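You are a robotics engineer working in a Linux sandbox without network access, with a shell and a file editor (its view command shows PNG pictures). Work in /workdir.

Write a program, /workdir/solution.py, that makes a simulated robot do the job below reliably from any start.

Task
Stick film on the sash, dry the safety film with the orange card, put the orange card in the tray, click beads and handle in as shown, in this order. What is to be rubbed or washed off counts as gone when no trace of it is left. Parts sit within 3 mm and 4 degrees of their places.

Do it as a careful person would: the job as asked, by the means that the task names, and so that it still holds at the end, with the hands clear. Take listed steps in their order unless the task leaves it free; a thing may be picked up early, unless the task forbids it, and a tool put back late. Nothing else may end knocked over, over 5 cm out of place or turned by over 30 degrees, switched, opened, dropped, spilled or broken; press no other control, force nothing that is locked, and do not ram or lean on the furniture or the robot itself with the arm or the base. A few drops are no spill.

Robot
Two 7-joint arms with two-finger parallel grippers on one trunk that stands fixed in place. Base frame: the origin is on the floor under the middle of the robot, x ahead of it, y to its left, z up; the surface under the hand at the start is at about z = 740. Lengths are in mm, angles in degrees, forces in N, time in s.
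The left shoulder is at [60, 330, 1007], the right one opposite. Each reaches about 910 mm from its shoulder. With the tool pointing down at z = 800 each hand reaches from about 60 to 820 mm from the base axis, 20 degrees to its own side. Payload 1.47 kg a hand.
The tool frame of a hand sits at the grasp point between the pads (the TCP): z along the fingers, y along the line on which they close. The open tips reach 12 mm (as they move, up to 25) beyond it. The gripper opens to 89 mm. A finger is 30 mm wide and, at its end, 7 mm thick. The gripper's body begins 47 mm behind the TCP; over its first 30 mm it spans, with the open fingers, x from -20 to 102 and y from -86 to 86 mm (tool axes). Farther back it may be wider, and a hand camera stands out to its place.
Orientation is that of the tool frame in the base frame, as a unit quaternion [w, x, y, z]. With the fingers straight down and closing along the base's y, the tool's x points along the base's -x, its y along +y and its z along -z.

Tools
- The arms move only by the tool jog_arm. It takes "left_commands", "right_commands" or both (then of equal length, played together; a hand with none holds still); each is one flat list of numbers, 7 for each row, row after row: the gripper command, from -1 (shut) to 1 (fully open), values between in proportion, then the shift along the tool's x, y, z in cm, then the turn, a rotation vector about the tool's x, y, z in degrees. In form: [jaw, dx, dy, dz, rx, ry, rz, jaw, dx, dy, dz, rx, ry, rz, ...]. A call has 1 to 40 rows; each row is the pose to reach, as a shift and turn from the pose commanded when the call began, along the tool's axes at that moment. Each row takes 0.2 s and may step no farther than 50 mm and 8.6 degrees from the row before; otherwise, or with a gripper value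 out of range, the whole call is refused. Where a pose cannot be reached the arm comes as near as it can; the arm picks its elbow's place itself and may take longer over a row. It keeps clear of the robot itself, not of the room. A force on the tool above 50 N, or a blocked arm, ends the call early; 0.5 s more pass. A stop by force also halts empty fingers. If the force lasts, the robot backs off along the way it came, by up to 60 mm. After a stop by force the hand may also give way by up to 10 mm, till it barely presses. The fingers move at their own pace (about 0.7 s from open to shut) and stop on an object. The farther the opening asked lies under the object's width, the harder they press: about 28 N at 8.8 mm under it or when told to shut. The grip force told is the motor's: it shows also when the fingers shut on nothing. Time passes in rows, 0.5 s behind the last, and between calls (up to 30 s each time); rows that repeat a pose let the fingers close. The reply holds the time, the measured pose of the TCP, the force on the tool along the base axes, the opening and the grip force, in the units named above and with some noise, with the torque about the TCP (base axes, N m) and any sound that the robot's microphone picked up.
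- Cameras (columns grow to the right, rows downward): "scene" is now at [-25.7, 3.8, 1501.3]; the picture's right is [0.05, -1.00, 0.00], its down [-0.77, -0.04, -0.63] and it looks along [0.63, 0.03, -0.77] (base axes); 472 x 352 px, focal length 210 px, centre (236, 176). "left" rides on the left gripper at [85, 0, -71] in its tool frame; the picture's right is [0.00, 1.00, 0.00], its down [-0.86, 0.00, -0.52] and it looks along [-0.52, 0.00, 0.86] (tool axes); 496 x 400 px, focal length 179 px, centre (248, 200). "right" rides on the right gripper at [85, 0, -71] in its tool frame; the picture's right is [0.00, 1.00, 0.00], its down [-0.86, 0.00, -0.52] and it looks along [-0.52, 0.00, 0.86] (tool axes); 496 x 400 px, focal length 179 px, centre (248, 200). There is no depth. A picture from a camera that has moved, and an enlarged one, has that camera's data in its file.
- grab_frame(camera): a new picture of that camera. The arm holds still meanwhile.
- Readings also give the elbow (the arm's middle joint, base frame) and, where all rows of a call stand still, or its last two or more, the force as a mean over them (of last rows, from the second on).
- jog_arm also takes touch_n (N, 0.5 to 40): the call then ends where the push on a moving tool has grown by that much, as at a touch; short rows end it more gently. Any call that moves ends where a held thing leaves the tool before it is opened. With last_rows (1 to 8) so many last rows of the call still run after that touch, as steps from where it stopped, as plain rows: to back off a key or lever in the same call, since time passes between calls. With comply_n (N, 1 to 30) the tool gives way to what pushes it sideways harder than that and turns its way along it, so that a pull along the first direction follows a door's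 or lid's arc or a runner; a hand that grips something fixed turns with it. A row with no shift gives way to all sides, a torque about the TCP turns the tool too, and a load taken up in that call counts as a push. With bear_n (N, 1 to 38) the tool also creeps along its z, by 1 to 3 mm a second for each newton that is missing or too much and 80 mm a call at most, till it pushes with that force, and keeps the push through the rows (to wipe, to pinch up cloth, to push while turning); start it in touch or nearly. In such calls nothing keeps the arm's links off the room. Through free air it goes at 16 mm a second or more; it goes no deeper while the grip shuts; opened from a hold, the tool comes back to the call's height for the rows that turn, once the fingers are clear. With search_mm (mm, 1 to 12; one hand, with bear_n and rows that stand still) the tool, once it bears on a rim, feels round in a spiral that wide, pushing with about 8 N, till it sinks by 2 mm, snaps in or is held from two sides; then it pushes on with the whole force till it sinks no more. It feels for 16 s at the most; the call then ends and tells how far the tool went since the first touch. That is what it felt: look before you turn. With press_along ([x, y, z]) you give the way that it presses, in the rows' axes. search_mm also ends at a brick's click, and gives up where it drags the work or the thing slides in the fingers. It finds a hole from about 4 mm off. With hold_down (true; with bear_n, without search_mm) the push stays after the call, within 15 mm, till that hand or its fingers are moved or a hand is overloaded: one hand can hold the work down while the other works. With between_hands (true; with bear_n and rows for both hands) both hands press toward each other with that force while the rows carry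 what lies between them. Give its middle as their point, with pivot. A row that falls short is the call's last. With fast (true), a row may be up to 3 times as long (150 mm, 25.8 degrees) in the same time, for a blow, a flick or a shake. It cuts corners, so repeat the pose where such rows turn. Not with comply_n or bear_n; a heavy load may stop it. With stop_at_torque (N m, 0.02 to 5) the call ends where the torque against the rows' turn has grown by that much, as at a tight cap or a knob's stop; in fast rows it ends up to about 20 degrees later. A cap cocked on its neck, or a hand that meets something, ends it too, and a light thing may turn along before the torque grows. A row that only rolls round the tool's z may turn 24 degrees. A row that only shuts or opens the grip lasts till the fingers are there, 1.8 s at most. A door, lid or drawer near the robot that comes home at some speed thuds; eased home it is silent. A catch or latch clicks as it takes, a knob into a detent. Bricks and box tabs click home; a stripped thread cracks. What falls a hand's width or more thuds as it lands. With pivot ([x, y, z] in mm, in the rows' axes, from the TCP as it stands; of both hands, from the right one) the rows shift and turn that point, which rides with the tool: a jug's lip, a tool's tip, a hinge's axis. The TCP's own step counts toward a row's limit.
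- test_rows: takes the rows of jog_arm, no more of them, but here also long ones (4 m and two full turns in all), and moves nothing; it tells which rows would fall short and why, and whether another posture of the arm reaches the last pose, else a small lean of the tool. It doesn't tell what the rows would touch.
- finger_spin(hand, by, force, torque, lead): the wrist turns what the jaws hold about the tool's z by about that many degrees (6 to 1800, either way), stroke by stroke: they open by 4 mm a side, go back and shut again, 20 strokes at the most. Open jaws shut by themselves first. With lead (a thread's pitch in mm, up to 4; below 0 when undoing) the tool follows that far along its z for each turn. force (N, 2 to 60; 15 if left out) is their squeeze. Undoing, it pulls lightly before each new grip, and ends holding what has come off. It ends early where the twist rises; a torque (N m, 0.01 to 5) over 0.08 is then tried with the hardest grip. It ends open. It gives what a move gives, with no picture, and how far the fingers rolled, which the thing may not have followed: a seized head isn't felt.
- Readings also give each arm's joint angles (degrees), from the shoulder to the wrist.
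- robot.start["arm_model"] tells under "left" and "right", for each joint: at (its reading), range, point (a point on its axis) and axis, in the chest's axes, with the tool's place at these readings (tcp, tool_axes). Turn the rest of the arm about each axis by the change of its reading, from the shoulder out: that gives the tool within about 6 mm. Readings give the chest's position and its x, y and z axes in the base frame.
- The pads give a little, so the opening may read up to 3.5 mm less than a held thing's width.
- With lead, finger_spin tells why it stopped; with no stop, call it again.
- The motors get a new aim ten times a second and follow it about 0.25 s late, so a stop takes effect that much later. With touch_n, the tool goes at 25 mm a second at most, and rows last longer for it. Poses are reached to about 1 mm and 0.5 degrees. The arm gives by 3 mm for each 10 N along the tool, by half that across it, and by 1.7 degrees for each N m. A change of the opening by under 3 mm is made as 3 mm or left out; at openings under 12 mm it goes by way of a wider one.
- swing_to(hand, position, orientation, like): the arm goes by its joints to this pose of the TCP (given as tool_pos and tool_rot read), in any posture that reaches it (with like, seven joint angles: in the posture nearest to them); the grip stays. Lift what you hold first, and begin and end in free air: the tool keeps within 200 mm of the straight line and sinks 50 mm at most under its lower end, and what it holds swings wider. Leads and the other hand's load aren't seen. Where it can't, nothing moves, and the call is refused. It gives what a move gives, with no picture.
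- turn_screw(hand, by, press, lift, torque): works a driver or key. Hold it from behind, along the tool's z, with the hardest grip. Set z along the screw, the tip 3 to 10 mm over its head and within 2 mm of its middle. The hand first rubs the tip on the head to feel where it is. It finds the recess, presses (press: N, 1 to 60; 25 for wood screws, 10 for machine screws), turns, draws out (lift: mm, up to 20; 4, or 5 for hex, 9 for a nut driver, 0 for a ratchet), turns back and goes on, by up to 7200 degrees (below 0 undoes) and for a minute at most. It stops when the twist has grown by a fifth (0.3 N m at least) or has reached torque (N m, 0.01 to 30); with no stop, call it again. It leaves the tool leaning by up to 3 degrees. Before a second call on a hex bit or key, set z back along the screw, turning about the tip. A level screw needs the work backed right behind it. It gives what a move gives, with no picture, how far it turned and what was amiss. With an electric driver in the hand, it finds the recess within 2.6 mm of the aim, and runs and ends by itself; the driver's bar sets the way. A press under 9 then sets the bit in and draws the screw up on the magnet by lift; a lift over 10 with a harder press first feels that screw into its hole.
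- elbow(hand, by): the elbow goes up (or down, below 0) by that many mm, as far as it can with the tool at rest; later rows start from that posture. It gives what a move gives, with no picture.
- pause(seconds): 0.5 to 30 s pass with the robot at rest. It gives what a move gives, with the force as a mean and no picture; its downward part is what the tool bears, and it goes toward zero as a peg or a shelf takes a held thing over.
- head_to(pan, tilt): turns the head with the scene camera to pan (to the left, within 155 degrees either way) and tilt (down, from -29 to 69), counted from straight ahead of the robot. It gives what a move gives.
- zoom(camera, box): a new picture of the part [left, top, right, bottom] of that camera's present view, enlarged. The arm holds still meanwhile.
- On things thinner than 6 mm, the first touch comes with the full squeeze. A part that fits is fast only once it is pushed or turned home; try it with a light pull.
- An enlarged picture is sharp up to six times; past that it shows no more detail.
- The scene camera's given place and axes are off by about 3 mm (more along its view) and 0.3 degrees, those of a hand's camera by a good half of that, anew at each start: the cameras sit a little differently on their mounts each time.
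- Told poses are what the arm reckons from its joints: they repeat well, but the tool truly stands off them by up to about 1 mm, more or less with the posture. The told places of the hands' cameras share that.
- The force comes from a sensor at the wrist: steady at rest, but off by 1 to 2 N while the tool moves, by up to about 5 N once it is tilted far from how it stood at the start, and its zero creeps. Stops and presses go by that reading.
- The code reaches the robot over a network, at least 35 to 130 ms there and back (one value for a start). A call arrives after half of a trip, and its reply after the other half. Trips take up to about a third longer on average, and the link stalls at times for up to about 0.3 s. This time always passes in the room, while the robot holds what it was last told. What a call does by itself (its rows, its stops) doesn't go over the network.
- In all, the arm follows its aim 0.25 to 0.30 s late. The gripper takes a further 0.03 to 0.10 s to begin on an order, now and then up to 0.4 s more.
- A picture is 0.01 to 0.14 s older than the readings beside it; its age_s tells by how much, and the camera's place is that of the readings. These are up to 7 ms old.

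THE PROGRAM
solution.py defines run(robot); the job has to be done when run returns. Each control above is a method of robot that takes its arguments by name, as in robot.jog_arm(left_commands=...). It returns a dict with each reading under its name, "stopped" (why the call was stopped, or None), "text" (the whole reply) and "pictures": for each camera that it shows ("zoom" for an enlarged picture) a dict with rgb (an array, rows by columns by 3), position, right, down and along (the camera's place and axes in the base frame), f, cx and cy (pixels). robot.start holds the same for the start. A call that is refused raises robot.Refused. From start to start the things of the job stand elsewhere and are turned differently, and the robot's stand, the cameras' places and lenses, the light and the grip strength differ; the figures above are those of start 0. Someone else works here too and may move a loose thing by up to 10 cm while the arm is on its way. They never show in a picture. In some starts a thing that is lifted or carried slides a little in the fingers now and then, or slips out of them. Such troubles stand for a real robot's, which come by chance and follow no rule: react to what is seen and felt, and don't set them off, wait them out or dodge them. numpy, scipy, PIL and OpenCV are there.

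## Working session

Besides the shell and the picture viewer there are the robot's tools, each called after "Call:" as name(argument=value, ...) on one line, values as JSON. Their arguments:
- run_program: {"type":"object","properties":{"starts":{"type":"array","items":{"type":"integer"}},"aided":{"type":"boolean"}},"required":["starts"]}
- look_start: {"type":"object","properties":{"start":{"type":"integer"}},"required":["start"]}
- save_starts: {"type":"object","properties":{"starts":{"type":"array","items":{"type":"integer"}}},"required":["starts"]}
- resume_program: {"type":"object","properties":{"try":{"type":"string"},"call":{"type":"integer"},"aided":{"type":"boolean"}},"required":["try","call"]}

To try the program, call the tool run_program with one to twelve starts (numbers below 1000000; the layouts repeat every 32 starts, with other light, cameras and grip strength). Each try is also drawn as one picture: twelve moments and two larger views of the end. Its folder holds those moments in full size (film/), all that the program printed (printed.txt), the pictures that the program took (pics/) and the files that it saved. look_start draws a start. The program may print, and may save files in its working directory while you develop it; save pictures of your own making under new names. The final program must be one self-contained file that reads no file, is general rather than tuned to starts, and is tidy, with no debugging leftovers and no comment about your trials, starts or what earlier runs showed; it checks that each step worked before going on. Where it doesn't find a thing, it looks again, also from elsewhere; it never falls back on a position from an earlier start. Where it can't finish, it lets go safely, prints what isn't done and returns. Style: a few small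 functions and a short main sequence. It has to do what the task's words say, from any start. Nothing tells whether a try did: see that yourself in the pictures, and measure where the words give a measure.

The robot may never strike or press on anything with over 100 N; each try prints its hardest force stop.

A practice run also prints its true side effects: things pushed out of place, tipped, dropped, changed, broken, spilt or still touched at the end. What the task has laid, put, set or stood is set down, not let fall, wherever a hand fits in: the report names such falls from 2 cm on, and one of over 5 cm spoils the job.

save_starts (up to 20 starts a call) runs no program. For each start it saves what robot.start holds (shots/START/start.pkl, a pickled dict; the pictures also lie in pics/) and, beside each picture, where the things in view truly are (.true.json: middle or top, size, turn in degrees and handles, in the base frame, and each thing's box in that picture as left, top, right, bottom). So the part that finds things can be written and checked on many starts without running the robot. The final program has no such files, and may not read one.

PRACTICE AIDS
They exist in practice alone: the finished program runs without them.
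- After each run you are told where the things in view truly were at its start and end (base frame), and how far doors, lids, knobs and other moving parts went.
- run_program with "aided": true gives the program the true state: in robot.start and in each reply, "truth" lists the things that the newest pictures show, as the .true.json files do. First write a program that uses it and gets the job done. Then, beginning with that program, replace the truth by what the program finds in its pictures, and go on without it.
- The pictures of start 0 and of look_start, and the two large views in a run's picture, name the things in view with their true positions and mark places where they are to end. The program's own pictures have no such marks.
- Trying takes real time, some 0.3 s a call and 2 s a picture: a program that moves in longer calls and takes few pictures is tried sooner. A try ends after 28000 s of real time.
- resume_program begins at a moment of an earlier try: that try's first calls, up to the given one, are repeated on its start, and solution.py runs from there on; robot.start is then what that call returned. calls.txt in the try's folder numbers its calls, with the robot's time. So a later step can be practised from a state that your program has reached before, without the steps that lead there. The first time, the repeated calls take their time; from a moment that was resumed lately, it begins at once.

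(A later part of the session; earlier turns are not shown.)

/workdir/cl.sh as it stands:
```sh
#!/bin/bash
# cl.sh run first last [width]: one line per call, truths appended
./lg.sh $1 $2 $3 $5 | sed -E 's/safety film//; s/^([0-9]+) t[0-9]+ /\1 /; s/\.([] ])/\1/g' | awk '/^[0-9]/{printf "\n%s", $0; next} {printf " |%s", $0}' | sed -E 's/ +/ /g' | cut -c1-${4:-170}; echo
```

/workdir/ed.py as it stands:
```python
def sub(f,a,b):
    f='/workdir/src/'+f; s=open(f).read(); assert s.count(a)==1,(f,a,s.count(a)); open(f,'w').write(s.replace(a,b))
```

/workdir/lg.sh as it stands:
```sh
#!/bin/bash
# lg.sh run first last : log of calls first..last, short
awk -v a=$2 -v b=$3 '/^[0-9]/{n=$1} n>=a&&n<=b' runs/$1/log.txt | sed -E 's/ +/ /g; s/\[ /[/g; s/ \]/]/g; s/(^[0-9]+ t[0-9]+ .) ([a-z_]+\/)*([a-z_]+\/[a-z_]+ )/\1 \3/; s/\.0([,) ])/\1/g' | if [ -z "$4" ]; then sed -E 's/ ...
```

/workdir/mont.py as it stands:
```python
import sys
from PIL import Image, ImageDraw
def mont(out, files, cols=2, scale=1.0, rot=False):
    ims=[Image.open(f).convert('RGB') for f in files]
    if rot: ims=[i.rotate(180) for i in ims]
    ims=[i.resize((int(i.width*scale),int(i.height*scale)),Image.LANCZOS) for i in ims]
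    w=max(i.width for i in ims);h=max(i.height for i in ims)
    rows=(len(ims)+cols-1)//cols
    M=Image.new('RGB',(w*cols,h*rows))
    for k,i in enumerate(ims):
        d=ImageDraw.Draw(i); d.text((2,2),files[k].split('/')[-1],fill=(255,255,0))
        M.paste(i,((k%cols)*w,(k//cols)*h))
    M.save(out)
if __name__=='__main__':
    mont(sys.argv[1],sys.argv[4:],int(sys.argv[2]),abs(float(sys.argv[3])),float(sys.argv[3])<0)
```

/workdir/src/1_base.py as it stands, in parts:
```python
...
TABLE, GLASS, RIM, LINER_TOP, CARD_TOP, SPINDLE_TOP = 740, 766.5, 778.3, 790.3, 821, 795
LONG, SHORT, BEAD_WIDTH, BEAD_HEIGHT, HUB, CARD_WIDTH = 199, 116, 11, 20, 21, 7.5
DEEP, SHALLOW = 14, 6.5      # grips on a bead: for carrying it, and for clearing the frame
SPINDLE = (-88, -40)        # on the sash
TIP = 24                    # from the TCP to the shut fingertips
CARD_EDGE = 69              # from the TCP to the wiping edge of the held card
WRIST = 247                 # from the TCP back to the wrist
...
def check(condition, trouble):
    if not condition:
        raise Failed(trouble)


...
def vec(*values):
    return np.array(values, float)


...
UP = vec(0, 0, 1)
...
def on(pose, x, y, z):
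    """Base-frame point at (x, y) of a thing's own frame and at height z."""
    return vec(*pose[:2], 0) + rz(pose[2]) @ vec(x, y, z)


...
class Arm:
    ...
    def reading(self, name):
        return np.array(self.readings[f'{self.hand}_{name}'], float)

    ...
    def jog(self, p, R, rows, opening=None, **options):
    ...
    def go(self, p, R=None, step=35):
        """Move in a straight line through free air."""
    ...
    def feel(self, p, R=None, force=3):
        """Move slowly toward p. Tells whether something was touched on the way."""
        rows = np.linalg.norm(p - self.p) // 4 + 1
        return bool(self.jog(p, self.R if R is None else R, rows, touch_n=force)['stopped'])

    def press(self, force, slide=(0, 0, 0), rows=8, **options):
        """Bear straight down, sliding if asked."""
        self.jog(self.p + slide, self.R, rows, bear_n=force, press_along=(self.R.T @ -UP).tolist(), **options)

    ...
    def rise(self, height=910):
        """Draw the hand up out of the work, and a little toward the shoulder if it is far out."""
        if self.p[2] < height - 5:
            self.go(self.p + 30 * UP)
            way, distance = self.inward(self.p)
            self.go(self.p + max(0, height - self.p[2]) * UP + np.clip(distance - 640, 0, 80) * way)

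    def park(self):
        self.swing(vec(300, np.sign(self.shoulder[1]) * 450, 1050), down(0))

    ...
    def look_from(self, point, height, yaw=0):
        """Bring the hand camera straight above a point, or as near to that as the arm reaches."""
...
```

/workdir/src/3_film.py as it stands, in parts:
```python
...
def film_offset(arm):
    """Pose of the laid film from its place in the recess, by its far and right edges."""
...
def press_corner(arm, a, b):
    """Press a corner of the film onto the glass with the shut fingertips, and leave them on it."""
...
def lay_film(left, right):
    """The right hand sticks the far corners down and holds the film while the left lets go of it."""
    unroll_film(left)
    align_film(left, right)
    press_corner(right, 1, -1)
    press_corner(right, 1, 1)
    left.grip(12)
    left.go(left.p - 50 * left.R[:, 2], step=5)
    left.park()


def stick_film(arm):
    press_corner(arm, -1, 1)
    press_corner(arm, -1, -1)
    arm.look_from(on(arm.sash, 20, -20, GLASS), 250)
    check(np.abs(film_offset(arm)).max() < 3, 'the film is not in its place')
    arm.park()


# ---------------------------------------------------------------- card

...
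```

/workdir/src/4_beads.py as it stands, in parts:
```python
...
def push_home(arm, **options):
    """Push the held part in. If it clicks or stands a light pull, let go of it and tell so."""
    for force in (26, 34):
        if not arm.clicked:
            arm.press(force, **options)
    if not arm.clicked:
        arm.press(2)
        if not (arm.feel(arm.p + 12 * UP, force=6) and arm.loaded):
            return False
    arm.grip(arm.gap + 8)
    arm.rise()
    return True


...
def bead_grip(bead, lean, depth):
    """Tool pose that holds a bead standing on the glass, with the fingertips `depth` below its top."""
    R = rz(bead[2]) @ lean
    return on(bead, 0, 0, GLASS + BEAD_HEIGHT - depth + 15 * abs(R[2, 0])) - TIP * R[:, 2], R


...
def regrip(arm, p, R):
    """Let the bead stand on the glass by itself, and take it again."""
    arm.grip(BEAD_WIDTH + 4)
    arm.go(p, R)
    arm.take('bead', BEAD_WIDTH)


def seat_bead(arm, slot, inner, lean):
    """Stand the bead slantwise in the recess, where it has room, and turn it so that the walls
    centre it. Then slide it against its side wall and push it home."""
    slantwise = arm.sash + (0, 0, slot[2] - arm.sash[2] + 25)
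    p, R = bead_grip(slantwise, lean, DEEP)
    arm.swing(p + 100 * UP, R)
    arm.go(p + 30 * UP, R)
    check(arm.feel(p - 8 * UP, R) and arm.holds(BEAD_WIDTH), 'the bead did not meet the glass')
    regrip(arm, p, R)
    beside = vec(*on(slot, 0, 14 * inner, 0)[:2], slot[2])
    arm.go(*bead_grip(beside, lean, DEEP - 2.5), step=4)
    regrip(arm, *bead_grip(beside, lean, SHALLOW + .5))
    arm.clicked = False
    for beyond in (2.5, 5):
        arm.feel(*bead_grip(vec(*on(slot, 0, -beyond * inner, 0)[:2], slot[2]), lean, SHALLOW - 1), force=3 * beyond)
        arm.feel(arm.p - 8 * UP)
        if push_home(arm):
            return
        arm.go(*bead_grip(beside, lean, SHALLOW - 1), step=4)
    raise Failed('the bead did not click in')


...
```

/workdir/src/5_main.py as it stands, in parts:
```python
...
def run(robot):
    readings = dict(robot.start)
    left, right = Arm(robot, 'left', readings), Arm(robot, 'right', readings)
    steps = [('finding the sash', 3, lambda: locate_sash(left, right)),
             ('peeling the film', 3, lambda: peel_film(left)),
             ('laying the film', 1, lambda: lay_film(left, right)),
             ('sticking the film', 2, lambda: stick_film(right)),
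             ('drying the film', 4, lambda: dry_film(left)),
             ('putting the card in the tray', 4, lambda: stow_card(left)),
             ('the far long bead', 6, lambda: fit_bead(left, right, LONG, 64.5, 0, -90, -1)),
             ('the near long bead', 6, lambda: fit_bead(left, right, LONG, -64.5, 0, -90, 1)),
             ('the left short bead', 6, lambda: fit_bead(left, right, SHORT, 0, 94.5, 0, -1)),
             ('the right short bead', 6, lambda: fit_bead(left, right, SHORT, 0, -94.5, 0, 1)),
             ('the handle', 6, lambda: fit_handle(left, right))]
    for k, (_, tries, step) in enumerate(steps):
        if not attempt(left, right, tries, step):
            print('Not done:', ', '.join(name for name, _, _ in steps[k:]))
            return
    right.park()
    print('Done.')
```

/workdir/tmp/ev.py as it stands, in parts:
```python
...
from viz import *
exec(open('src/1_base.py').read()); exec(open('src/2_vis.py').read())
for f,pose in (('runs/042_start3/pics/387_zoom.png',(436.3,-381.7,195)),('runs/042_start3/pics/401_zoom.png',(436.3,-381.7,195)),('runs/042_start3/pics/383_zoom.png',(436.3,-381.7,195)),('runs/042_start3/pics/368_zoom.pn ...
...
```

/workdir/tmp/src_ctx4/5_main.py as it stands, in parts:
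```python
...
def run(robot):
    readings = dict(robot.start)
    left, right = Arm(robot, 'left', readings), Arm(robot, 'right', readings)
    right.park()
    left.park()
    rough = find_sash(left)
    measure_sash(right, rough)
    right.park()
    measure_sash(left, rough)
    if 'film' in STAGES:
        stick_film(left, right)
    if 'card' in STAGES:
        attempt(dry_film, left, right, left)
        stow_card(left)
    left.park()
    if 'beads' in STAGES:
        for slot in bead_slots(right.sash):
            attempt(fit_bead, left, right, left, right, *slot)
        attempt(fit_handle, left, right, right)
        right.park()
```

```bash
cd /workdir && for r in 67 68; do echo == $r; ./cl.sh 046_start$r 1 500 200 | grep -E "seat_bead|push_home|regrip|FAILED" | tail -n +23 | grep -A24 -m1 "seat_bead/swing.*short" | cut -c1-190; done; echo; ./cl.sh 046_start71 58 73 200 q
```

```text
== 67
296 r seat_bead/swing [540.1 -149.3 896.5] F [0 0 0] gap 10.7 | T short bead (539, -150, 877) -65 0 (867, 888) rel [-1 0 20]
297 r seat_bead/go [538.6 -149.1 826.4] F [0 0 0] gap 10.7 | T short bead (537, -150, 807) -65 0 (797, 817) rel [-2 0 19]
298 r seat_bead/feel {'t': 3} [539.2 -149.7 796.5] F [0 0 0] gap 10.7 TOUCH | T short bead (538, -149, 777) -65 0 (767, 787) rel [-1 -1 20]
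299 r regrip/grip [539.3 -149.7 796.5] F [0 0 0] gap 14.8 
300 r regrip/go [539.3 -148.7 796.4] F [0 0 0] gap 14.8 
302 r seat_bead/go [540.7 -69 799.5] F [3 -1 0] gap 11.1 | T (539, -151, 767) -90 0 (766, 767) rel [-1 82 32] | T long bead (475, -150, 777) -90 0 (767, 788) rel [-65 81 22] | T short bead (
303 r regrip/grip [539.5 -68.7 799.5] F [0 0 0] gap 14.8 | T long bead (475, -150, 777) -90 0 (767, 787) rel [-64 82 23] | T short bead (540, -68, 777) -90 0 (767, 787) rel [1 -1 22]
304 r regrip/go [540.3 -68.7 803] F [0 0 0] gap 14.8 
306 r seat_bead/feel {'t': 7.5} [540.1 -57.1 804.9] F [2 2 1] gap 11.1 TOUCH | T (539, -152, 767) -90 0 (766, 767) rel [-1 95 37] | T short bead (539, -57, 779) -90 0 (768, 789) rel [-1 0 26
307 r seat_bead/feel {'t': 3} [540.3 -57.1 804.9] F [1 2 0] gap 11.1 TOUCH | T short bead (539, -57, 779) -90 0 (769, 789) rel [-1 0 26]
308 r push_home/press {'b': 26} [540.7 -56.7 803.6] F [-10 -4 26] gap 10.7 | T short bead (540, -56, 777) -90 1 (767, 788) rel [-1 -0 27]
309 r push_home/press {'b': 34} [540.7 -56.8 803.6] F [-13 -6 33] gap 10.7 
310 r push_home/press {'b': 2} [540.2 -58.7 803.9] F [1 1 1] gap 10.7 | T short bead (539, -58, 778) -90 0 (768, 788) rel [-1 -1 26]
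311 r push_home/feel {'t': 6} [540.2 -58.6 804.9] F [0 0 1] gap 10.7 TOUCH | T short bead (539, -58, 779) -90 0 (769, 789) rel [-1 -1 26]
312 r push_home/grip [540.1 -58.7 804.7] F [0 0 0] gap 18.9 
350 r seat_bead/swing [539.6 -149.1 896.6] F [0 0 0] gap 10.7 | T short bead (538, -149, 878) 115 0 (868, 888) rel [-1 -1 19]
351 r seat_bead/go [539.3 -149.2 826.5] F [0 0 0] gap 10.7 | T short bead (537, -149, 808) 115 0 (798, 818) rel [-2 -1 19]
352 r seat_bead/feel {'t': 3} [539.6 -149.2 795.8] F [0 0 0] gap 10.7 TOUCH | T short bead (538, -149, 777) 115 0 (767, 787) rel [-1 -1 19]
353 r regrip/grip [539.5 -149.2 795.8] F [0 0 0] gap 14.8 
354 r regrip/go [539.5 -149.1 796.6] F [1 0 0] gap 14.8 
356 r seat_bead/go [540.4 -229.9 799.9] F [3 1 1] gap 10.7 | T short bead (539, -230, 780) 90 1 (770, 791) rel [-1 0 20]
357 r regrip/grip [539.2 -230.1 799.5] F [1 0 0] gap 14.8 | T short bead (539, -230, 777) 89 0 (767, 787) rel [-0 -0 22]
358 r regrip/go [539.3 -228.9 802.9] F [1 0 0] gap 14.8 
360 r seat_bead/feel {'t': 7.5} [539.5 -244.9 804.9] F [0 3 0] gap 11.1 | T short bead (540, -244, 779) 90 2 (769, 789) rel [0 -1 26] | T short bead (540, -58, 779) -90 0 (769, 789) rel [-0 
361 r seat_bead/feel {'t': 3} [539.7 -245.2 804.8] F [0 2 1] gap 11.1 TOUCH | T short bead (540, -245, 779) 90 2 (768, 789) rel [0 -0 26]
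== 68
358 r seat_bead/swing [590.9 -49.6 896.8] F [0 0 0] gap 10.8 | T short bead (590, -50, 876) 115 0 (866, 886) rel [-1 -0 21]
359 r seat_bead/go [590.2 -48.9 826.9] F [0 0 0] gap 10.8 | T short bead (590, -49, 806) 115 0 (796, 816) rel [-0 0 21]
360 r seat_bead/feel {'t': 3} [591 -48.7 798.1] F [1 0 0] gap 10.8 TOUCH | T short bead (591, -49, 777) 115 0 (767, 787) rel [-0 0 21]
361 r regrip/grip [590.9 -48.7 798.1] F [0 0 0] gap 14.9 
362 r regrip/go [590 -49.8 797.3] F [0 0 0] gap 14.9 
364 r seat_bead/go [589.8 31 798.9] F [-3 -2 0] gap 11.2 | T (589, -50, 767) -89 0 (766, 767) rel [-0 81 31] | T long bead (654, -49, 777) -90 0 (767, 788) rel [65 80 21] | T long bead (526,
365 r regrip/grip [590.5 30.8 798.8] F [0 0 0] gap 14.9 | T (590, -50, 767) -89 0 (766, 767) rel [-1 81 31] | T long bead (526, -50, 777) 90 0 (767, 787) rel [-64 81 21] | T short bead (590,
366 r regrip/go [590.2 31.6 803.2] F [0 0 0] gap 14.9 
368 r seat_bead/feel {'t': 7.5} [589.6 43.4 804.6] F [1 2 0] gap 10.8 TOUCH | T short bead (590, 44, 779) 90 1 (768, 789) rel [0 -0 26]
369 r seat_bead/feel {'t': 3} [589.7 43.2 804.6] F [1 2 0] gap 10.8 TOUCH | T short bead (590, 43, 779) 90 1 (768, 789) rel [0 0 26]
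370 r push_home/press {'b': 26} [590.4 43.6 803.5] F [-13 -7 26] gap 10.8 | T long bead (655, -50, 777) -90 0 (767, 787) rel [64 94 25] | T short bead (591, 44, 777) 90 1 (767, 788) rel [1 0
371 r push_home/press {'b': 34} [590.5 43.6 803.4] F [-17 -10 34] gap 11.2 
372 r push_home/press {'b': 2} [590.6 41.6 803.8] F [2 0 2] gap 10.8 | T short bead (591, 42, 778) 90 0 (767, 788) rel [0 -0 26]
373 r push_home/feel {'t': 6} [589.5 43 804.5] F [2 2 0] gap 10.8 TOUCH | T (590, -51, 767) -89 0 (766, 767) rel [0 94 37]
374 r push_home/grip [589.9 42.4 804] F [0 -1 0] gap 18.9 | T short bead (590, 43, 779) 90 0 (769, 789) rel [0 -0 25]
420 r seat_bead/swing [590.5 -49 896.2] F [0 0 0] gap 10.8 | T short bead (590, -49, 876) -65 1 (866, 887) rel [-0 -0 20]
421 r seat_bead/go [590.6 -49.5 826.9] F [0 0 -1] gap 10.8 | T short bead (590, -50, 807) -65 1 (796, 818) rel [-1 0 20]
422 r seat_bead/feel {'t': 3} [591.1 -49.1 797.2] F [0 0 0] gap 10.8 TOUCH | T short bead (591, -49, 777) -65 1 (767, 788) rel [-0 -0 20]
423 r regrip/grip [591.1 -49.1 797.2] F [0 0 -1] gap 14.9 | T short bead (591, -49, 777) -65 0 (767, 787) rel [-0 -0 20]
424 r regrip/go [590 -50 796.4] F [0 0 0] gap 14.9 
426 r seat_bead/go [589.9 -129.2 799] F [-3 1 0] gap 10.8 | T (590, -51, 767) -89 0 (766, 768) rel [1 -78 32] | T long bead (655, -51, 777) -90 0 (767, 788) rel [66 -78 22] | T short bead (5
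427 r regrip/grip [590.8 -129.7 799.2] F [0 0 -1] gap 14.9 | T short bead (591, -130, 777) -90 0 (767, 787) rel [0 0 22]
428 r regrip/go [590.4 -129.7 802.8] F [0 0 -1] gap 14.9 
430 r seat_bead/feel {'t': 7.5} [590.3 -145 805] F [0 1 1] gap 11.2 TOUCH | T short bead (591, -145, 779) -90 1 (769, 789) rel [1 0 26]
431 r seat_bead/feel {'t': 3} [590.4 -144.9 805] F [0 0 0] gap 10.8 TOUCH


58 l lay_film/grip [481.4 -31.8 803.3] F [0 1 0] gap 11.9 q [34 24 16 125 -100 42 -134] | T (539, -101, 782) -90 8 (766, 798) rel [-70 21 57]
59 l lay_film/go [443.6 -31.9 835.2] F [-1 0 0] gap 11.9 q [36 16 19 131 -94 43 -137] | T (538, -101, 771) -90 8 (766, 775) rel [-70 12 113]
60 l rise/go [443.3 -31.9 864.9] F [0 0 0] gap 11.9 q [35 12 20 132 -89 42 -143] 
61 l rise/go [443.2 -31.3 910] F [0 0 0] gap 11.9 q [34 5 20 132 -81 41 -151] | FAILED swing_to was refused: it found no way there; nothing moved
63 r free_hands/grip [585.4 -25.2 791.7] F [0 2 2] gap 7.5 q [26 38 5 93 -4 48 32] | T (538, -101, 767) -90 0 (766, 767) rel [-48 76 24]
64 r rise/go [584.5 -26.3 816.5] F [0 0 0] gap 8.2 q [26 36 5 93 -3 51 32] 
65 r rise/go [585.3 -25.1 822] F [0 0 0] gap 8.2 q [26 35 5 92 -3 52 32] 
66 r rise/go [585.5 -25.3 909.3] F [0 0 0] gap 8.2 q [26 29 6 87 -3 64 32] 
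67 r park/swing [299.7 -450.2 1049.8] F [0 0 0] gap 8.2 q [0 -45 -18 138 -13 85 -12] 
68 l free_hands/grip [443.5 -32.3 910.8] F [-1 0 0] gap 20.1 q [34 5 20 132 -80 41 -151] 
69 l park/swing [299.8 450.3 1049.9] F [0 0 0] gap 20.1 q [-1 -45 -17 138 -12 85 -13] 
70 r free_hands/grip [300.3 -450.2 1049.9] F [0 0 0] gap 16 q [0 -45 -18 138 -13 85 -12] 
71 r park/swing [300.3 -450.2 1049.9] F [0 0 0] gap 16 q [0 -45 -18 138 -13 85 -12] 
72 l free_hands/grip [300.1 450.2 1049.7] F [0 0 0] gap 27.9 q [-1 -45 -17 138 -12 85 -13] 
73 l park/swing [300.1 450.1 1049.7] F [0 0 0] gap 27.9 q [-1 -45 -17 138 -12 85 -13] 
```

```bash
cd /workdir && ./cl.sh 046_start67 1 500 230 | grep -B9 -A3 "FAILED the fingers"; echo; ./cl.sh 046_start68 1 500 200 | grep -B18 "FAILED the bead did"
```

```text
139 r pick/grip [589.1 -569.4 831] F [0 0 0] gap 29.2 
140 r pick/go [592 -570 791.2] F [0 0 0] gap 29.2 | T long bead (532, -567, 745) 17 90 (740, 751) rel [-57 -20 46]
141 r pick/feel {'t': 3} [591.4 -569.6 776.3] F [0 0 1] gap 29.2 TOUCH | T long bead (507, -567, 745) 17 90 (740, 751) rel [-80 -27 31]
142 r free_side/press {'b': 10} [592.8 -570.3 776.2] F [-3 1 10] gap 29.6 | T long bead (508, -568, 745) 17 90 (740, 751) rel [-81 -27 31]
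143 r free_side/go [591.4 -569.6 800.2] F [0 0 1] gap 29.2 
144 r free_side/go [592.5 -570.2 805.7] F [0 0 0] gap 29.2 
145 r touch/go [592.2 -570.1 809.2] F [0 0 0] gap 29.2 
146 r touch/grip [592.2 -570.1 809.3] F [0 0 0] gap 0 
147 r touch/go [592.2 -570.1 809.3] F [0 0 0] gap 0 
148 r touch/feel {'t': 3} [591.4 -569.7 767.6] F [0 0 0] gap 0 | FAILED the fingers met nothing
149 r free_hands/grip [591.4 -569.7 767.8] F [0 0 1] gap 8.1 | T long bead (508, -566, 745) 17 90 (740, 751) rel [-79 -28 23]
150 r rise/go [591.2 -569.5 797.3] F [0 0 0] gap 8.1 
151 r rise/go [591.5 -570 910.4] F [0 0 0] gap 8.1 

240 r take/grip [590 -48.8 796.4] F [0 0 0] gap 11.2 | T long bead (591, -52, 778) 115 1 (767, 788) rel [3 1 18]
241 r seat_bead/go [540.4 -47.7 799.6] F [2 3 -1] gap 11.2 | T (589, -51, 768) -89 0 (766, 769) rel [4 -49 32] | T long bead (654, -51, 777) -90 0 (767, 787) rel [4 -114 23] | T long bead (540, -51, 7
242 r regrip/grip [540.6 -50.4 799.6] F [1 0 0] gap 14.9 | T long bead (540, -51, 778) 90 3 (767, 789) rel [0 1 22]
243 r regrip/go [539.5 -49.3 803.3] F [1 0 0] gap 14.9 
244 r take/grip [539.8 -49.2 803.3] F [1 0 0] gap 11.2 
245 r seat_bead/feel {'t': 7.5} [525.3 -49.2 805.2] F [3 0 0] gap 11.2 | T long bead (525, -51, 780) 90 0 (769, 791) rel [2 0 25]
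246 r seat_bead/feel {'t': 3} [524.9 -49.2 804.2] F [4 0 -1] gap 11.2 TOUCH | T long bead (525, -51, 779) 90 0 (769, 789) rel [2 0 25]
247 r push_home/press {'b': 26} [525.6 -48.6 803.8] F [-7 -6 26] gap 10.8 | T long bead (526, -50, 778) 90 0 (768, 789) rel [1 -0 26]
248 r push_home/press {'b': 34} [525.7 -48.6 803.8] F [-11 -8 35] gap 10.8 
249 r push_home/press {'b': 2} [524.8 -49.2 803.7] F [2 0 3] gap 10.8 | T (589, -51, 767) -89 0 (766, 769) rel [2 -64 37]
250 r push_home/feel {'t': 6} [523.1 -49.2 813.8] F [0 0 1] gap 10.8 | T long bead (523, -51, 789) 90 0 (778, 799) rel [2 0 25]
251 r seat_bead/go [541.1 -49.3 805.2] F [1 0 -1] gap 10.8 | T long bead (541, -51, 780) 90 0 (770, 790) rel [2 0 25]
252 r seat_bead/feel {'t': 15} [524.6 -49.7 806.8] F [8 2 -3] gap 10.8 | T long bead (525, -51, 781) 90 1 (771, 792) rel [1 -0 26]
253 r seat_bead/feel {'t': 3} [524.7 -49.6 806.5] F [1 0 -1] gap 10.8 TOUCH | T long bead (525, -51, 781) 90 0 (771, 792) rel [1 -0 25]
254 r push_home/press {'b': 26} [525.3 -49 803.5] F [-9 -5 25] gap 10.8 | T (589, -51, 767) -89 0 (766, 768) rel [2 -63 37] | T long bead (526, -51, 778) 90 0 (768, 789) rel [2 -1 26]
255 r push_home/press {'b': 34} [525.6 -48.9 803.5] F [-13 -8 34] gap 10.8 
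256 r push_home/press {'b': 2} [524.9 -49.4 803.6] F [0 0 2] gap 10.8 
257 r push_home/feel {'t': 6} [524.5 -50.1 814.8] F [1 0 -1] gap 10.8 | T long bead (525, -51, 790) 90 0 (780, 800) rel [1 -0 25]
258 r seat_bead/go [539.4 -49.5 805.4] F [0 0 -1] gap 10.8 | T long bead (540, -51, 780) 90 0 (770, 790) rel [2 -1 25] | FAILED the bead did not click in
```

```bash
cd /workdir && python3 - <<'E'
from ed import sub
f='1_base.py'
sub(f,'''DEEP, SHALLOW = 14, 6.5      # grips on a bead: for carrying it, and for clearing the frame
SPINDLE = (-88, -40)        # on the sash
''','''SPINDLE = (-88, -40)        # on the sash
DEEP = 14                   # how far the fingers reach down a bead while they carry it
''')
f='4_beads.py'
sub(f,'''    if not arm.clicked:
        arm.press(2)
        if not (arm.feel(arm.p + 12 * UP, force=6) and arm.loaded):
            return False
''','''    if not arm.clicked:
        arm.press(2)
        arm.jog(arm.p + 6 * UP, arm.R, 6)
        if arm.reading('contact_force')[2] > -5:
            return False
''')
sub(f,'''    centre it. Then slide it against its side wall and push it home."""''','''    centre it. Take it higher up, to clear the frame, slide it against its side wall and push it home."""''')
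sub(f,'''    arm.go(*bead_grip(beside, lean, DEEP - 2.5), step=4)
    regrip(arm, *bead_grip(beside, lean, SHALLOW + .5))
    arm.clicked = False
    for beyond in (2.5, 5):
        arm.feel(*bead_grip(vec(*on(slot, 0, -beyond * inner, 0)[:2], slot[2]), lean, SHALLOW - 1), force=3 * beyond)
        arm.feel(arm.p - 8 * UP)
        if push_home(arm):
            return
        arm.go(*bead_grip(beside, lean, SHALLOW - 1), step=4)
    raise''','''    held, arm.clicked = DEEP, False
    for depth, beyond in ((4.5, 2.5), (3, 5)):
        arm.go(*bead_grip(beside, lean, held - 2), step=4)
        regrip(arm, *bead_grip(beside, lean, depth))
        arm.feel(*bead_grip(vec(*on(slot, 0, -beyond * inner, 0)[:2], slot[2]), lean, depth - 1), force=3 * beyond)
        arm.feel(arm.p - 8 * UP)
        if push_home(arm):
            return
        held = depth
    regrip(arm, *bead_grip(beside, lean, DEEP))
    raise''')
sub(f,'''        held = depth
    regrip(arm, *bead_grip(beside, lean, DEEP))
''','''        arm.go(*bead_grip(beside, lean, depth - 1), step=4)
    regrip(arm, *bead_grip(beside, lean, DEEP))
''')
sub(f,'''    held, arm.clicked = DEEP, False
    for depth, beyond in ((4.5, 2.5), (3, 5)):
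        arm.go(*bead_grip(beside, lean, held - 2), step=4)
''','''    arm.go(*bead_grip(beside, lean, DEEP - 2.5), step=4)
    arm.clicked = False
    for depth, beyond in ((4.5, 2.5), (3, 5)):
''')
f='3_film.py'
sub(f,'''    left.go(left.p - 50 * left.R[:, 2], step=5)
    left.park()


def stick_film(arm):
    press_corner(arm, -1, 1)
    press_corner(arm, -1, -1)
    arm.look_from(on(arm.sash, 20, -20, GLASS), 250)
    check(np.abs(film_offset(arm)).max() < 3, 'the film is not in its place')
    arm.park()
''','''    left.go(left.p - 50 * left.R[:, 2], step=5)


def stick_film(left, right):
    left.rise(940)
    left.go(left.p + (0, max(0, right.sash[1] + 250 - left.p[1]), 0))
    left.park()
    press_corner(right, -1, 1)
    press_corner(right, -1, -1)
    right.look_from(on(right.sash, 20, -20, GLASS), 250)
    check(np.abs(film_offset(right)).max() < 3, 'the film is not in its place')
    right.park()
''')
sub('5_main.py','stick_film(right)','stick_film(left, right)')
E
./build.sh dev; for r in 64 65 66 67 68 69 70; do echo $r $(grep FILM_OFFSET runs/046_start$r/log.txt | sed 's/ *FILM_OFFSET//') $(grep "T safety" runs/046_start$r/log.txt | tail -1 | cut -c20-70); done
```

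```text
64 [ 0.12 -0.97 -0.32] [ 0.64 -1.06 -0.01] (590.0, -101.0, 767.0) -90.0 0 (766.0, 767.0) rel
65 [-0.39 -0.54 -0.62] [-1.55 -0.59 -0.09] (589.0, -100.0, 767.0) -90.0 0 (766.0, 767.0) rel
66 [ 0.65 -0.74 -0.2 ] [ 1.34 -0.73 -0.2 ] (590.0, -2.0, 767.0) -90.0 0 (766.0, 767.0) rel [3
67 [ 0.44 -0.91 -0.51] [-0.14 -0.64 -0.38] (539.0, -152.0, 767.0) -90.0 0 (766.0, 767.0) rel
68 [ 5.79 1.1 -0.15] [-1.31 0.53 1.82] [-0.71 0.75 1.23] [-0.49 0.7 0.89] [-0.31 0.74 0.6 ] [ 0.06 -0.15 1.17] (590.0, -51.0, 767.0) -89.0 0 (766.0, 768.0) rel [
69 [-0.31 -0.32 -0.23] [ 1.11 -0.56 0.02] (541.0, -50.0, 767.0) -90.0 0 (766.0, 767.0) rel [
70 [ 0.83 -0.12 0.87] [ 0.54 -0.49 0.87] (591.0, 0.0, 767.0) -89.0 0 (766.0, 767.0) rel [ 0
```

Call:
run_program(starts=[71,72,73,74,75,76,77,78,79], aided=true)

```text
start 71: the program ran to its end; ended at 614 s after 390 calls; force stops 0; side effects: none; picture: runs/047_start71/film.png
truly, at the start (base frame, mm): safety film middle [594.0, 210.0, 790.0], turned -90.0 degrees; orange card middle [413.0, 135.0, 785.0], turned -90.0 degrees; tray top [410.0, 277.0, 744.0], turned -96.0 degrees; long bead middle [643.0, -398.0, 745.0], turned 114.0 degrees; short bead middle [472.0, -369.0, 745.0], turned 89.0 degrees; long bead middle [486.0, -530.0, 745.0], turned 65.0 degrees; short bead middle [588.0, -273.0, 745.0], turned -93.0 degrees; sash handle middle [787.0, -368.0, 749.0], turned 175.0 degrees; small sash middle [540.0, -100.0, 773.0], turned -90.0 degrees; drip tray middle [410.0, 277.0, 751.0], turned -96.0 degrees; sash leaflet middle [823.0, -90.0, 873.0], turned -91.0 degrees
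truly, at the end (base frame, mm): safety film middle [540.0, -100.0, 767.0], turned -90.0 degrees; orange card middle [408.0, 253.0, 747.0], turned 174.0 degrees; tray top [410.0, 277.0, 744.0], turned -96.0 degrees; long bead middle [605.0, -100.0, 777.0], turned 90.0 degrees; short bead middle [541.0, -5.0, 777.0], turned 90.0 degrees; long bead middle [476.0, -100.0, 777.0], turned -90.0 degrees; short bead middle [541.0, -194.0, 777.0], turned -90.0 degrees; sash handle middle [452.0, -97.0, 794.0], turned -90.0 degrees; drip tray middle [410.0, 277.0, 751.0], turned -96.0 degrees
Done.

start 72: the program ran to its end; ended at 888 s after 588 calls; force stops 0; side effects: none; picture: runs/047_start72/film.png
truly, at the start (base frame, mm): safety film middle [694.0, 210.0, 790.0], turned -90.0 degrees; orange card middle [513.0, 135.0, 785.0], turned -90.0 degrees; tray top [546.0, 328.0, 744.0], turned -84.0 degrees; long bead middle [562.0, -286.0, 745.0], turned 0.0 degrees; short bead middle [686.0, -490.0, 745.0], turned 42.0 degrees; long bead middle [818.0, -237.0, 745.0], turned -82.0 degrees; short bead middle [509.0, -394.0, 745.0], turned -65.0 degrees; sash handle middle [864.0, -429.0, 749.0], turned 79.0 degrees; small sash middle [640.0, -100.0, 773.0], turned -90.0 degrees
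truly, at the end (base frame, mm): safety film middle [640.0, -101.0, 767.0], turned -89.0 degrees; orange card middle [548.0, 304.0, 747.0], turned -174.0 degrees; tray top [546.0, 328.0, 744.0], turned -84.0 degrees; long bead middle [704.0, -100.0, 777.0], turned -90.0 degrees; short bead middle [640.0, -194.0, 777.0], turned 90.0 degrees; long bead middle [576.0, -100.0, 777.0], turned 90.0 degrees; short bead middle [640.0, -6.0, 777.0], turned -90.0 degrees; sash handle middle [756.0, -418.0, 749.0], turned 52.0 degrees; drip tray middle [546.0, 328.0, 751.0], turned -84.0 degrees
At 460 s: the bead is not between the fingers.
At 572 s: stopped (right hand): the held thing left the tool; the commanded pose is now the measured one.
At 680 s: the fingers met nothing.
At 709 s: the fingers met nothing.
At 738 s: the fingers met nothing.
At 794 s: the fingers met nothing.
At 823 s: the fingers met nothing.
At 875 s: the handle is not between the fingers.
Not done: the handle

start 73: the program ran to its end; ended at 617 s after 401 calls; force stops 0; side effects: none; picture: runs/047_start73/film.png
truly, at the start (base frame, mm): safety film middle [694.0, 310.0, 790.0], turned -90.0 degrees; orange card middle [513.0, 235.0, 785.0], turned -90.0 degrees; tray top [521.0, 414.0, 744.0], turned -102.0 degrees; long bead middle [560.0, -447.0, 745.0], turned -78.0 degrees; short bead middle [799.0, -334.0, 745.0], turned -170.0 degrees; long bead middle [674.0, -205.0, 745.0], turned -175.0 degrees; short bead middle [705.0, -311.0, 745.0], turned -143.0 degrees; sash handle middle [479.0, -224.0, 749.0], turned -102.0 degrees; drip tray middle [521.0, 414.0, 751.0], turned -102.0 degrees
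truly, at the end (base frame, mm): safety film middle [640.0, -1.0, 767.0], turned -89.0 degrees; orange card middle [518.0, 390.0, 747.0], turned 167.0 degrees; tray top [521.0, 413.0, 744.0], turned -102.0 degrees; long bead middle [576.0, 0.0, 777.0], turned 90.0 degrees; short bead middle [640.0, -94.0, 777.0], turned -90.0 degrees; long bead middle [704.0, 0.0, 777.0], turned 90.0 degrees; short bead middle [640.0, 94.0, 777.0], turned -90.0 degrees; sash handle middle [551.0, 2.0, 794.0], turned -89.0 degrees; drip tray middle [521.0, 413.0, 751.0], turned -102.0 degrees
At 219 s: the bead is not between the fingers.
Done.

start 74: the program ran to its end; ended at 589 s after 366 calls; force stops 0; side effects: none; picture: runs/047_start74/film.png
truly, at the start (base frame, mm): safety film middle [644.0, 160.0, 790.0], turned -90.0 degrees; orange card middle [463.0, 85.0, 785.0], turned -90.0 degrees; tray top [462.0, 248.0, 744.0], turned -81.0 degrees; long bead middle [508.0, -594.0, 745.0], turned -180.0 degrees; short bead middle [706.0, -483.0, 745.0], turned -129.0 degrees; long bead middle [490.0, -348.0, 745.0], turned 176.0 degrees; short bead middle [436.0, -445.0, 745.0], turned 58.0 degrees; sash handle middle [524.0, -453.0, 749.0], turned 84.0 degrees; drip tray middle [462.0, 248.0, 751.0], turned -81.0 degrees; small sash middle [590.0, -150.0, 773.0], turned -90.0 degrees
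truly, at the end (base frame, mm): safety film middle [589.0, -150.0, 767.0], turned -90.0 degrees; orange card middle [466.0, 225.0, 747.0], turned -171.0 degrees; tray top [462.0, 248.0, 744.0], turned -81.0 degrees; long bead middle [654.0, -150.0, 777.0], turned 90.0 degrees; short bead middle [590.0, -245.0, 777.0], turned -90.0 degrees; long bead middle [526.0, -150.0, 777.0], turned 90.0 degrees; short bead middle [590.0, -56.0, 777.0], turned 90.0 degrees; sash handle middle [502.0, -148.0, 794.0], turned -90.0 degrees; drip tray middle [462.0, 248.0, 751.0], turned -81.0 degrees
Done.

start 75: the program ran to its end; ended at 562 s after 364 calls; force stops 0; side effects: none; picture: runs/047_start75/film.png
truly, at the start (base frame, mm): safety film middle [594.0, 210.0, 790.0], turned -90.0 degrees; orange card middle [413.0, 135.0, 785.0], turned -90.0 degrees; tray top [453.0, 336.0, 744.0], turned -99.0 degrees; long bead middle [531.0, -474.0, 745.0], turned 113.0 degrees; short bead middle [481.0, -305.0, 745.0], turned 79.0 degrees; long bead middle [625.0, -447.0, 745.0], turned 91.0 degrees; short bead middle [709.0, -316.0, 745.0], turned 2.0 degrees; sash handle middle [410.0, -413.0, 749.0], turned 10.0 degrees; drip tray middle [453.0, 336.0, 751.0], turned -99.0 degrees; small sash middle [540.0, -100.0, 773.0], turned -90.0 degrees
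truly, at the end (base frame, mm): safety film middle [538.0, -100.0, 767.0], turned -90.0 degrees; orange card middle [451.0, 313.0, 747.0], turned 171.0 degrees; tray top [453.0, 336.0, 744.0], turned -99.0 degrees; long bead middle [476.0, -100.0, 777.0], turned 90.0 degrees; short bead middle [541.0, -194.0, 777.0], turned 90.0 degrees; long bead middle [604.0, -100.0, 777.0], turned -90.0 degrees; short bead middle [540.0, -6.0, 777.0], turned -89.0 degrees; sash handle middle [452.0, -98.0, 794.0], turned -90.0 degrees; drip tray middle [453.0, 336.0, 751.0], turned -99.0 degrees
Done.

start 76: the program ran to its end; ended at 662 s after 463 calls; force stops 0; side effects: none; picture: runs/047_start76/film.png
truly, at the start (base frame, mm): safety film middle [644.0, 260.0, 790.0], turned -90.0 degrees; orange card middle [463.0, 185.0, 785.0], turned -90.0 degrees; tray top [481.0, 383.0, 744.0], turned -68.0 degrees; long bead middle [562.0, -332.0, 745.0], turned -170.0 degrees; short bead middle [532.0, -257.0, 745.0], turned 103.0 degrees; long bead middle [793.0, -402.0, 745.0], turned -11.0 degrees; short bead middle [444.0, -158.0, 745.0], turned 180.0 degrees; sash handle middle [624.0, -424.0, 749.0], turned -171.0 degrees; drip tray middle [481.0, 383.0, 751.0], turned -68.0 degrees; small sash middle [590.0, -50.0, 773.0], turned -90.0 degrees
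truly, at the end (base frame, mm): safety film middle [589.0, -52.0, 767.0], turned -90.0 degrees; orange card middle [491.0, 362.0, 747.0], turned -158.0 degrees; tray top [481.0, 383.0, 744.0], turned -68.0 degrees; long bead middle [654.0, -50.0, 777.0], turned 90.0 degrees; short bead middle [590.0, -144.0, 777.0], turned 90.0 degrees; long bead middle [525.0, -50.0, 777.0], turned -90.0 degrees; short bead middle [590.0, 44.0, 777.0], turned 90.0 degrees; sash handle middle [501.0, -48.0, 794.0], turned -90.0 degrees; drip tray middle [481.0, 383.0, 751.0], turned -68.0 degrees
At 489 s: stopped in row 4 (right hand): the held thing left the tool; the commanded pose is now the measured one.
At 530 s: stopped (right hand): the held thing left the tool; the commanded pose is now the measured one.
Done.

start 77: the program ran to its end; ended at 609 s after 396 calls; force stops 0; side effects: none; picture: runs/047_start77/film.png
truly, at the start (base frame, mm): safety film middle [694.0, 160.0, 790.0], turned -90.0 degrees; orange card middle [513.0, 85.0, 785.0], turned -90.0 degrees; tray top [557.0, 251.0, 744.0], turned -72.0 degrees; long bead middle [723.0, -474.0, 750.0], turned -93.0 degrees; short bead middle [579.0, -467.0, 745.0], turned 177.0 degrees; long bead middle [821.0, -228.0, 745.0], turned 75.0 degrees; short bead middle [491.0, -496.0, 745.0], turned 106.0 degrees; sash handle middle [647.0, -413.0, 749.0], turned -119.0 degrees; drip tray middle [557.0, 251.0, 751.0], turned -72.0 degrees
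truly, at the end (base frame, mm): safety film middle [640.0, -150.0, 767.0], turned -90.0 degrees; orange card middle [562.0, 228.0, 747.0], turned -162.0 degrees; tray top [557.0, 250.0, 744.0], turned -72.0 degrees; long bead middle [705.0, -150.0, 777.0], turned 90.0 degrees; short bead middle [641.0, -56.0, 777.0], turned 90.0 degrees; long bead middle [576.0, -150.0, 777.0], turned -90.0 degrees; short bead middle [641.0, -244.0, 777.0], turned 90.0 degrees; sash handle middle [552.0, -148.0, 794.0], turned -90.0 degrees; drip tray middle [557.0, 250.0, 751.0], turned -72.0 degrees
Done.

start 78: the program ran to its end; ended at 54 s after 46 calls; force stops 0; side effects: none; picture: runs/047_start78/film.png
truly, at the start (base frame, mm): safety film middle [644.0, 210.0, 790.0], turned -90.0 degrees; orange card middle [463.0, 135.0, 785.0], turned -90.0 degrees; tray top [512.0, 303.0, 744.0], turned -71.0 degrees; long bead middle [523.0, -483.0, 745.0], turned 153.0 degrees; short bead middle [721.0, -379.0, 745.0], turned 139.0 degrees; long bead middle [810.0, -322.0, 745.0], turned -85.0 degrees; short bead middle [441.0, -155.0, 745.0], turned -4.0 degrees; sash handle middle [512.0, -385.0, 749.0], turned -180.0 degrees; drip tray middle [512.0, 303.0, 751.0], turned -71.0 degrees; small sash middle [590.0, -100.0, 773.0], turned -90.0 degrees
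truly, at the end (base frame, mm): safety film middle [644.0, 210.0, 790.0], turned -90.0 degrees; orange card middle [463.0, 135.0, 785.0], turned -90.0 degrees; tray top [512.0, 303.0, 744.0], turned -71.0 degrees; long bead middle [523.0, -483.0, 745.0], turned 153.0 degrees; short bead middle [721.0, -379.0, 745.0], turned 139.0 degrees; long bead middle [810.0, -322.0, 745.0], turned -85.0 degrees; short bead middle [441.0, -155.0, 745.0], turned -4.0 degrees; sash handle middle [512.0, -385.0, 749.0], turned -180.0 degrees; drip tray middle [512.0, 303.0, 751.0], turned -71.0 degrees
At 16 s: the sash is not where the head camera saw it.
At 32 s: the sash is not where the head camera saw it.
At 46 s: the sash is not where the head camera saw it.
Not done: finding the sash, peeling the film, laying the film, sticking the film, drying the film, putting the card in the tray, the far long bead, the near long bead, the left short bead, the right short bead, the handle

start 79: the program ran to its end; ended at 605 s after 385 calls; force stops 0; side effects: none; picture: runs/047_start79/film.png
truly, at the start (base frame, mm): safety film middle [694.0, 160.0, 790.0], turned -90.0 degrees; orange card middle [513.0, 85.0, 785.0], turned -90.0 degrees; tray top [552.0, 271.0, 744.0], turned -64.0 degrees; long bead middle [533.0, -589.0, 745.0], turned -143.0 degrees; short bead middle [481.0, -401.0, 745.0], turned 155.0 degrees; long bead middle [641.0, -377.0, 745.0], turned 154.0 degrees; short bead middle [768.0, -576.0, 745.0], turned -152.0 degrees; sash handle middle [654.0, -474.0, 749.0], turned -160.0 degrees; drip tray middle [552.0, 271.0, 751.0], turned -64.0 degrees; small sash middle [640.0, -150.0, 773.0], turned -90.0 degrees
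truly, at the end (base frame, mm): safety film middle [638.0, -151.0, 767.0], turned -90.0 degrees; orange card middle [561.0, 250.0, 747.0], turned -154.0 degrees; tray top [552.0, 271.0, 744.0], turned -64.0 degrees; long bead middle [704.0, -150.0, 777.0], turned 90.0 degrees; short bead middle [640.0, -56.0, 777.0], turned 90.0 degrees; long bead middle [575.0, -150.0, 777.0], turned 90.0 degrees; short bead middle [640.0, -244.0, 777.0], turned -90.0 degrees; sash handle middle [551.0, -148.0, 794.0], turned -90.0 degrees; drip tray middle [552.0, 271.0, 751.0], turned -64.0 degrees
Done.
```

```bash
cd /workdir && ./cl.sh 047_start78 1 16 200; echo; ./cl.sh 047_start72 1 600 210 | grep -B14 -A1 "FAILED the fingers met" | head -50; python3 mont.py tmp/m.png 2 1 $(ls runs/047_start78/pics/*zoom.png | head -2)
```

```text
1 r park/swing [299.6 -450 1050.4] F [0 0 0] gap 88.8 | T (644, 210, 790) -90 0 (790, 791) rel [340 -664 257] | T orange card (463, 135, 785) -90 5 (749, 821) rel [159 -588 262] | T tray (512, 303, 74
2 l park/swing [299.6 449.9 1049.8] F [0 0 0] gap 88.8 
3 l locate_sash/find_sash [299.7 449.8 1049.8] F [0 0 0] gap 88.8 
4 l locate_sash/find_sash [299.7 449.8 1049.8] F [0 0 0] gap 88.8 | match 0.80 [592 -86 0] 778.3
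5 r look_from/swing [523.3 -86.8 931.1] F [0 0 0] gap 88.8 
6 r look_from/go [524.6 -85.8 931.1] F [0 0 0] gap 88.8 
7 r look_down/picture [524.6 -85.8 931.1] F [0 0 0] gap 88.8 | match 0.82 [589 -104 0] 778.3 | refine [589.96 -103.05 -0.21] 0.9891 1.0
8 r look_from/swing [592.1 -154.6 981.4] F [0 0 0] gap 88.8 
9 r look_from/go [592.2 -153.5 980.4] F [0 0 0] gap 88.8 
10 r look_down/picture [592.2 -153.5 980.4] F [0 0 0] gap 88.8 | match 0.50 [592 -95 -2] 778.3 | FAILED the sash is not where the head camera saw it
11 r free_hands/grip [592.2 -153.6 980.5] F [0 0 0] gap 88.8 
12 r park/swing [300.6 -450.4 1050.4] F [0 0 0] gap 88.8 
13 l free_hands/grip [299.8 449.8 1049.8] F [0 0 0] gap 88.8 
14 l park/swing [299.8 449.8 1049.8] F [0 0 0] gap 88.8 
15 r park/swing [300.6 -449.4 1050.1] F [0 0 0] gap 88.8 
16 l park/swing [299.8 449.8 1049.8] F [0 0 0] gap 88.8 


423 r rise/go [640.6 -194.8 910.6] F [0 0 0] gap 19.2 
424 r look_from/swing [531.5 -401.5 1073.3] F [0 0 0] gap 19.2 
425 r look_from/go [532.2 -400.1 1071.9] F [0 0 0] gap 19.2 
426 r look_down/picture [532.2 -400.1 1071.9] F [0 0 0] gap 19.2 | match 0.35 [424.1 -367 356] 754.4 | match 0.18 [420.1 -341 92] 755 | match 0.43 [522.1 -257 184] 754 | match 0.40 [644.1 -257 356] 754
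427 r look_from/swing [681.1 -372 1073.8] F [0 0 0] gap 19.2 
428 r look_from/go [681.2 -370.8 1072.8] F [-1 0 -1] gap 18.9 
429 r look_down/picture [681.2 -370.8 1072.8] F [-1 0 -1] gap 18.9 | match 0.75 [872.1 -387 76] 754.4 | match 0.32 [882.1 -183 88] 755 | match 0.62 [872.1 -387 80] 754 | match 0.67 [872.1 -389 76] 754
430 r hover/grip [682 -369.8 1072.3] F [0 0 0] gap 59.5 
431 r hover/swing [802.1 -382.4 889.3] F [0 0 0] gap 59.5 
432 r hover/go [831.8 -383.3 830.9] F [0 0 0] gap 59.5 
433 r hover/picture [831.8 -383.3 830.9] F [0 0 0] gap 59.5 | match 0.78 [868.1 -390 79] 754.4 | match 0.20 [867.1 -391 80] 755 | match 0.54 [867.1 -390 82] 754 | match 0.58 [866.1 -392 76] 754 | refine [868.02
434 r touch/go [831.4 -383.4 830.6] F [0 0 0] gap 59.5 
435 r touch/grip [831.4 -383.4 830.6] F [0 0 0] gap 0 
436 r touch/go [856.1 -420.3 818.1] F [0 0 0] gap 0 
437 r touch/feel {'t': 3} [856.7 -420.8 776.5] F [0 0 2] gap 0 | FAILED the fingers met nothing
438 r free_hands/grip [856.7 -420.9 778.1] F [0 0 3] gap 8 | T sash handle (862, -429, 749) 78 0 (740, 758) rel [8 6 29]
--
445 l park/swing [299.8 450 1049.5] F [0 1 0] gap 51.8 
446 r look_from/swing [531.5 -400.9 1072.7] F [0 0 0] gap 8 
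447 r look_from/go [531.3 -400.8 1072.7] F [0 0 0] gap 8 
448 r look_down/picture [531.3 -400.8 1072.7] F [0 0 0] gap 8 | match 0.29 [402.1 -223 92] 754.4 | match 0.21 [418.1 -425 92] 755 | match 0.45 [678.1 -257 184] 754 | match 0.39 [752.1 -257 356] 754
449 r look_from/swing [681.9 -371 1072.7] F [0 0 0] gap 8 
450 r look_from/go [680.9 -371 1072.8] F [0 0 0] gap 8 
451 r look_down/picture [680.9 -371 1072.8] F [0 0 0] gap 8 | match 0.78 [870.1 -387 76] 754.4 | match 0.29 [894.1 -605 260] 755 | match 0.67 [852.1 -469 260] 754 | match 0.66 [870.1 -387 76] 754
452 r hover/grip [680.9 -371 1072.8] F [0 0 0] gap 60.2 
453 r hover/swing [801.6 -382.8 889.9] F [0 -1 0] gap 60.2 
454 r hover/go [829.4 -384.1 832.5] F [0 0 0] gap 60.2 
455 r hover/picture [829.4 -384.1 832.5] F [0 0 0] gap 60.2 | match 0.77 [867.1 -390 77] 754.4 | match 0.23 [863.1 -378 83] 755 | match 0.55 [866.1 -390 79] 754 | match 0.62 [865.1 -391 76] 754 | refine [867.79
456 r touch/go [829.2 -383.7 830.5] F [0 0 -1] gap 60.2 
457 r touch/grip [829.3 -383.7 830.6] F [0 0 -1] gap 0 
458 r touch/go [854.6 -419.9 816.7] F [0 0 0] gap 0 
459 r touch/feel {'t': 3} [855.1 -419.9 776.9] F [0 0 0] gap 0 | FAILED the fingers met nothing
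460 r free_hands/grip [855.7 -419.8 779.1] F [0 0 2] gap 7.7 | T sash handle (859, -428, 749) 77 0 (740, 758) rel [9 8 29]
--
467 l park/swing [299.8 450 1049.5] F [0 0 0] gap 60.2 
468 r look_from/swing [531.1 -402 1072.5] F [0 0 0] gap 8 
469 r look_from/go [532 -399.7 1073.8] F [0 0 0] gap 8 
470 r look_down/picture [532 -399.7 1073.8] F [0 0 0] gap 8 | match 0.37 [400.1 -573 0] 754.4 | match 0.17 [414.1 -255 36] 755 | match 0.42 [522.1 -257 184] 754 | match 0.39 [642.1 -257 356] 754
471 r look_from/swing [681.6 -370.9 1072.4] F [0 0 0] gap 8 
472 r look_from/go [681.8 -370.9 1072.7] F [0 0 0] gap 8 
473 r look_down/picture [681.8 -370.9 1072.7] F [0 0 0] gap 8 | match 0.80 [866.1 -387 76] 754.4 | match 0.29 [882.1 -183 88] 755 | match 0.67 [848.1 -467 260] 754 | match 0.64 [866.1 -389 72] 754
474 r hover/grip [681.8 -370.9 1073.6] F [0 0 -1] gap 59.5 
475 r hover/swing [800.2 -382.2 890.5] F [0 0 0] gap 59.5 
476 r hover/go [826.8 -385.2 831.4] F [0 0 -1] gap 59.5 
477 r hover/picture [826.8 -385.2 831.4] F [0 0 -1] gap 59.5 | match 0.79 [866.1 -388 74] 754.4 | match 0.18 [865.1 -391 75] 755 | match 0.57 [865.1 -388 78] 754 | match 0.58 [863.1 -391 75] 754 | refine [866.8
478 r touch/go [827.1 -384.6 831.7] F [0 0 -1] gap 59.5 
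479 r touch/grip [827 -384.3 831.6] F [0 0 0] gap 0 
480 r touch/go [853.5 -418.2 817.6] F [0 0 0] gap 0 
481 r touch/feel {'t': 3} [851.7 -418.1 777] F [-1 -1 1] gap 0 | FAILED the fingers met nothing
482 r free_hands/grip [852.2 -417.9 779] F [0 0 4] gap 7.7 | T sash handle (856, -427, 749) 74 0 (740, 758) rel [10 7 29]
```

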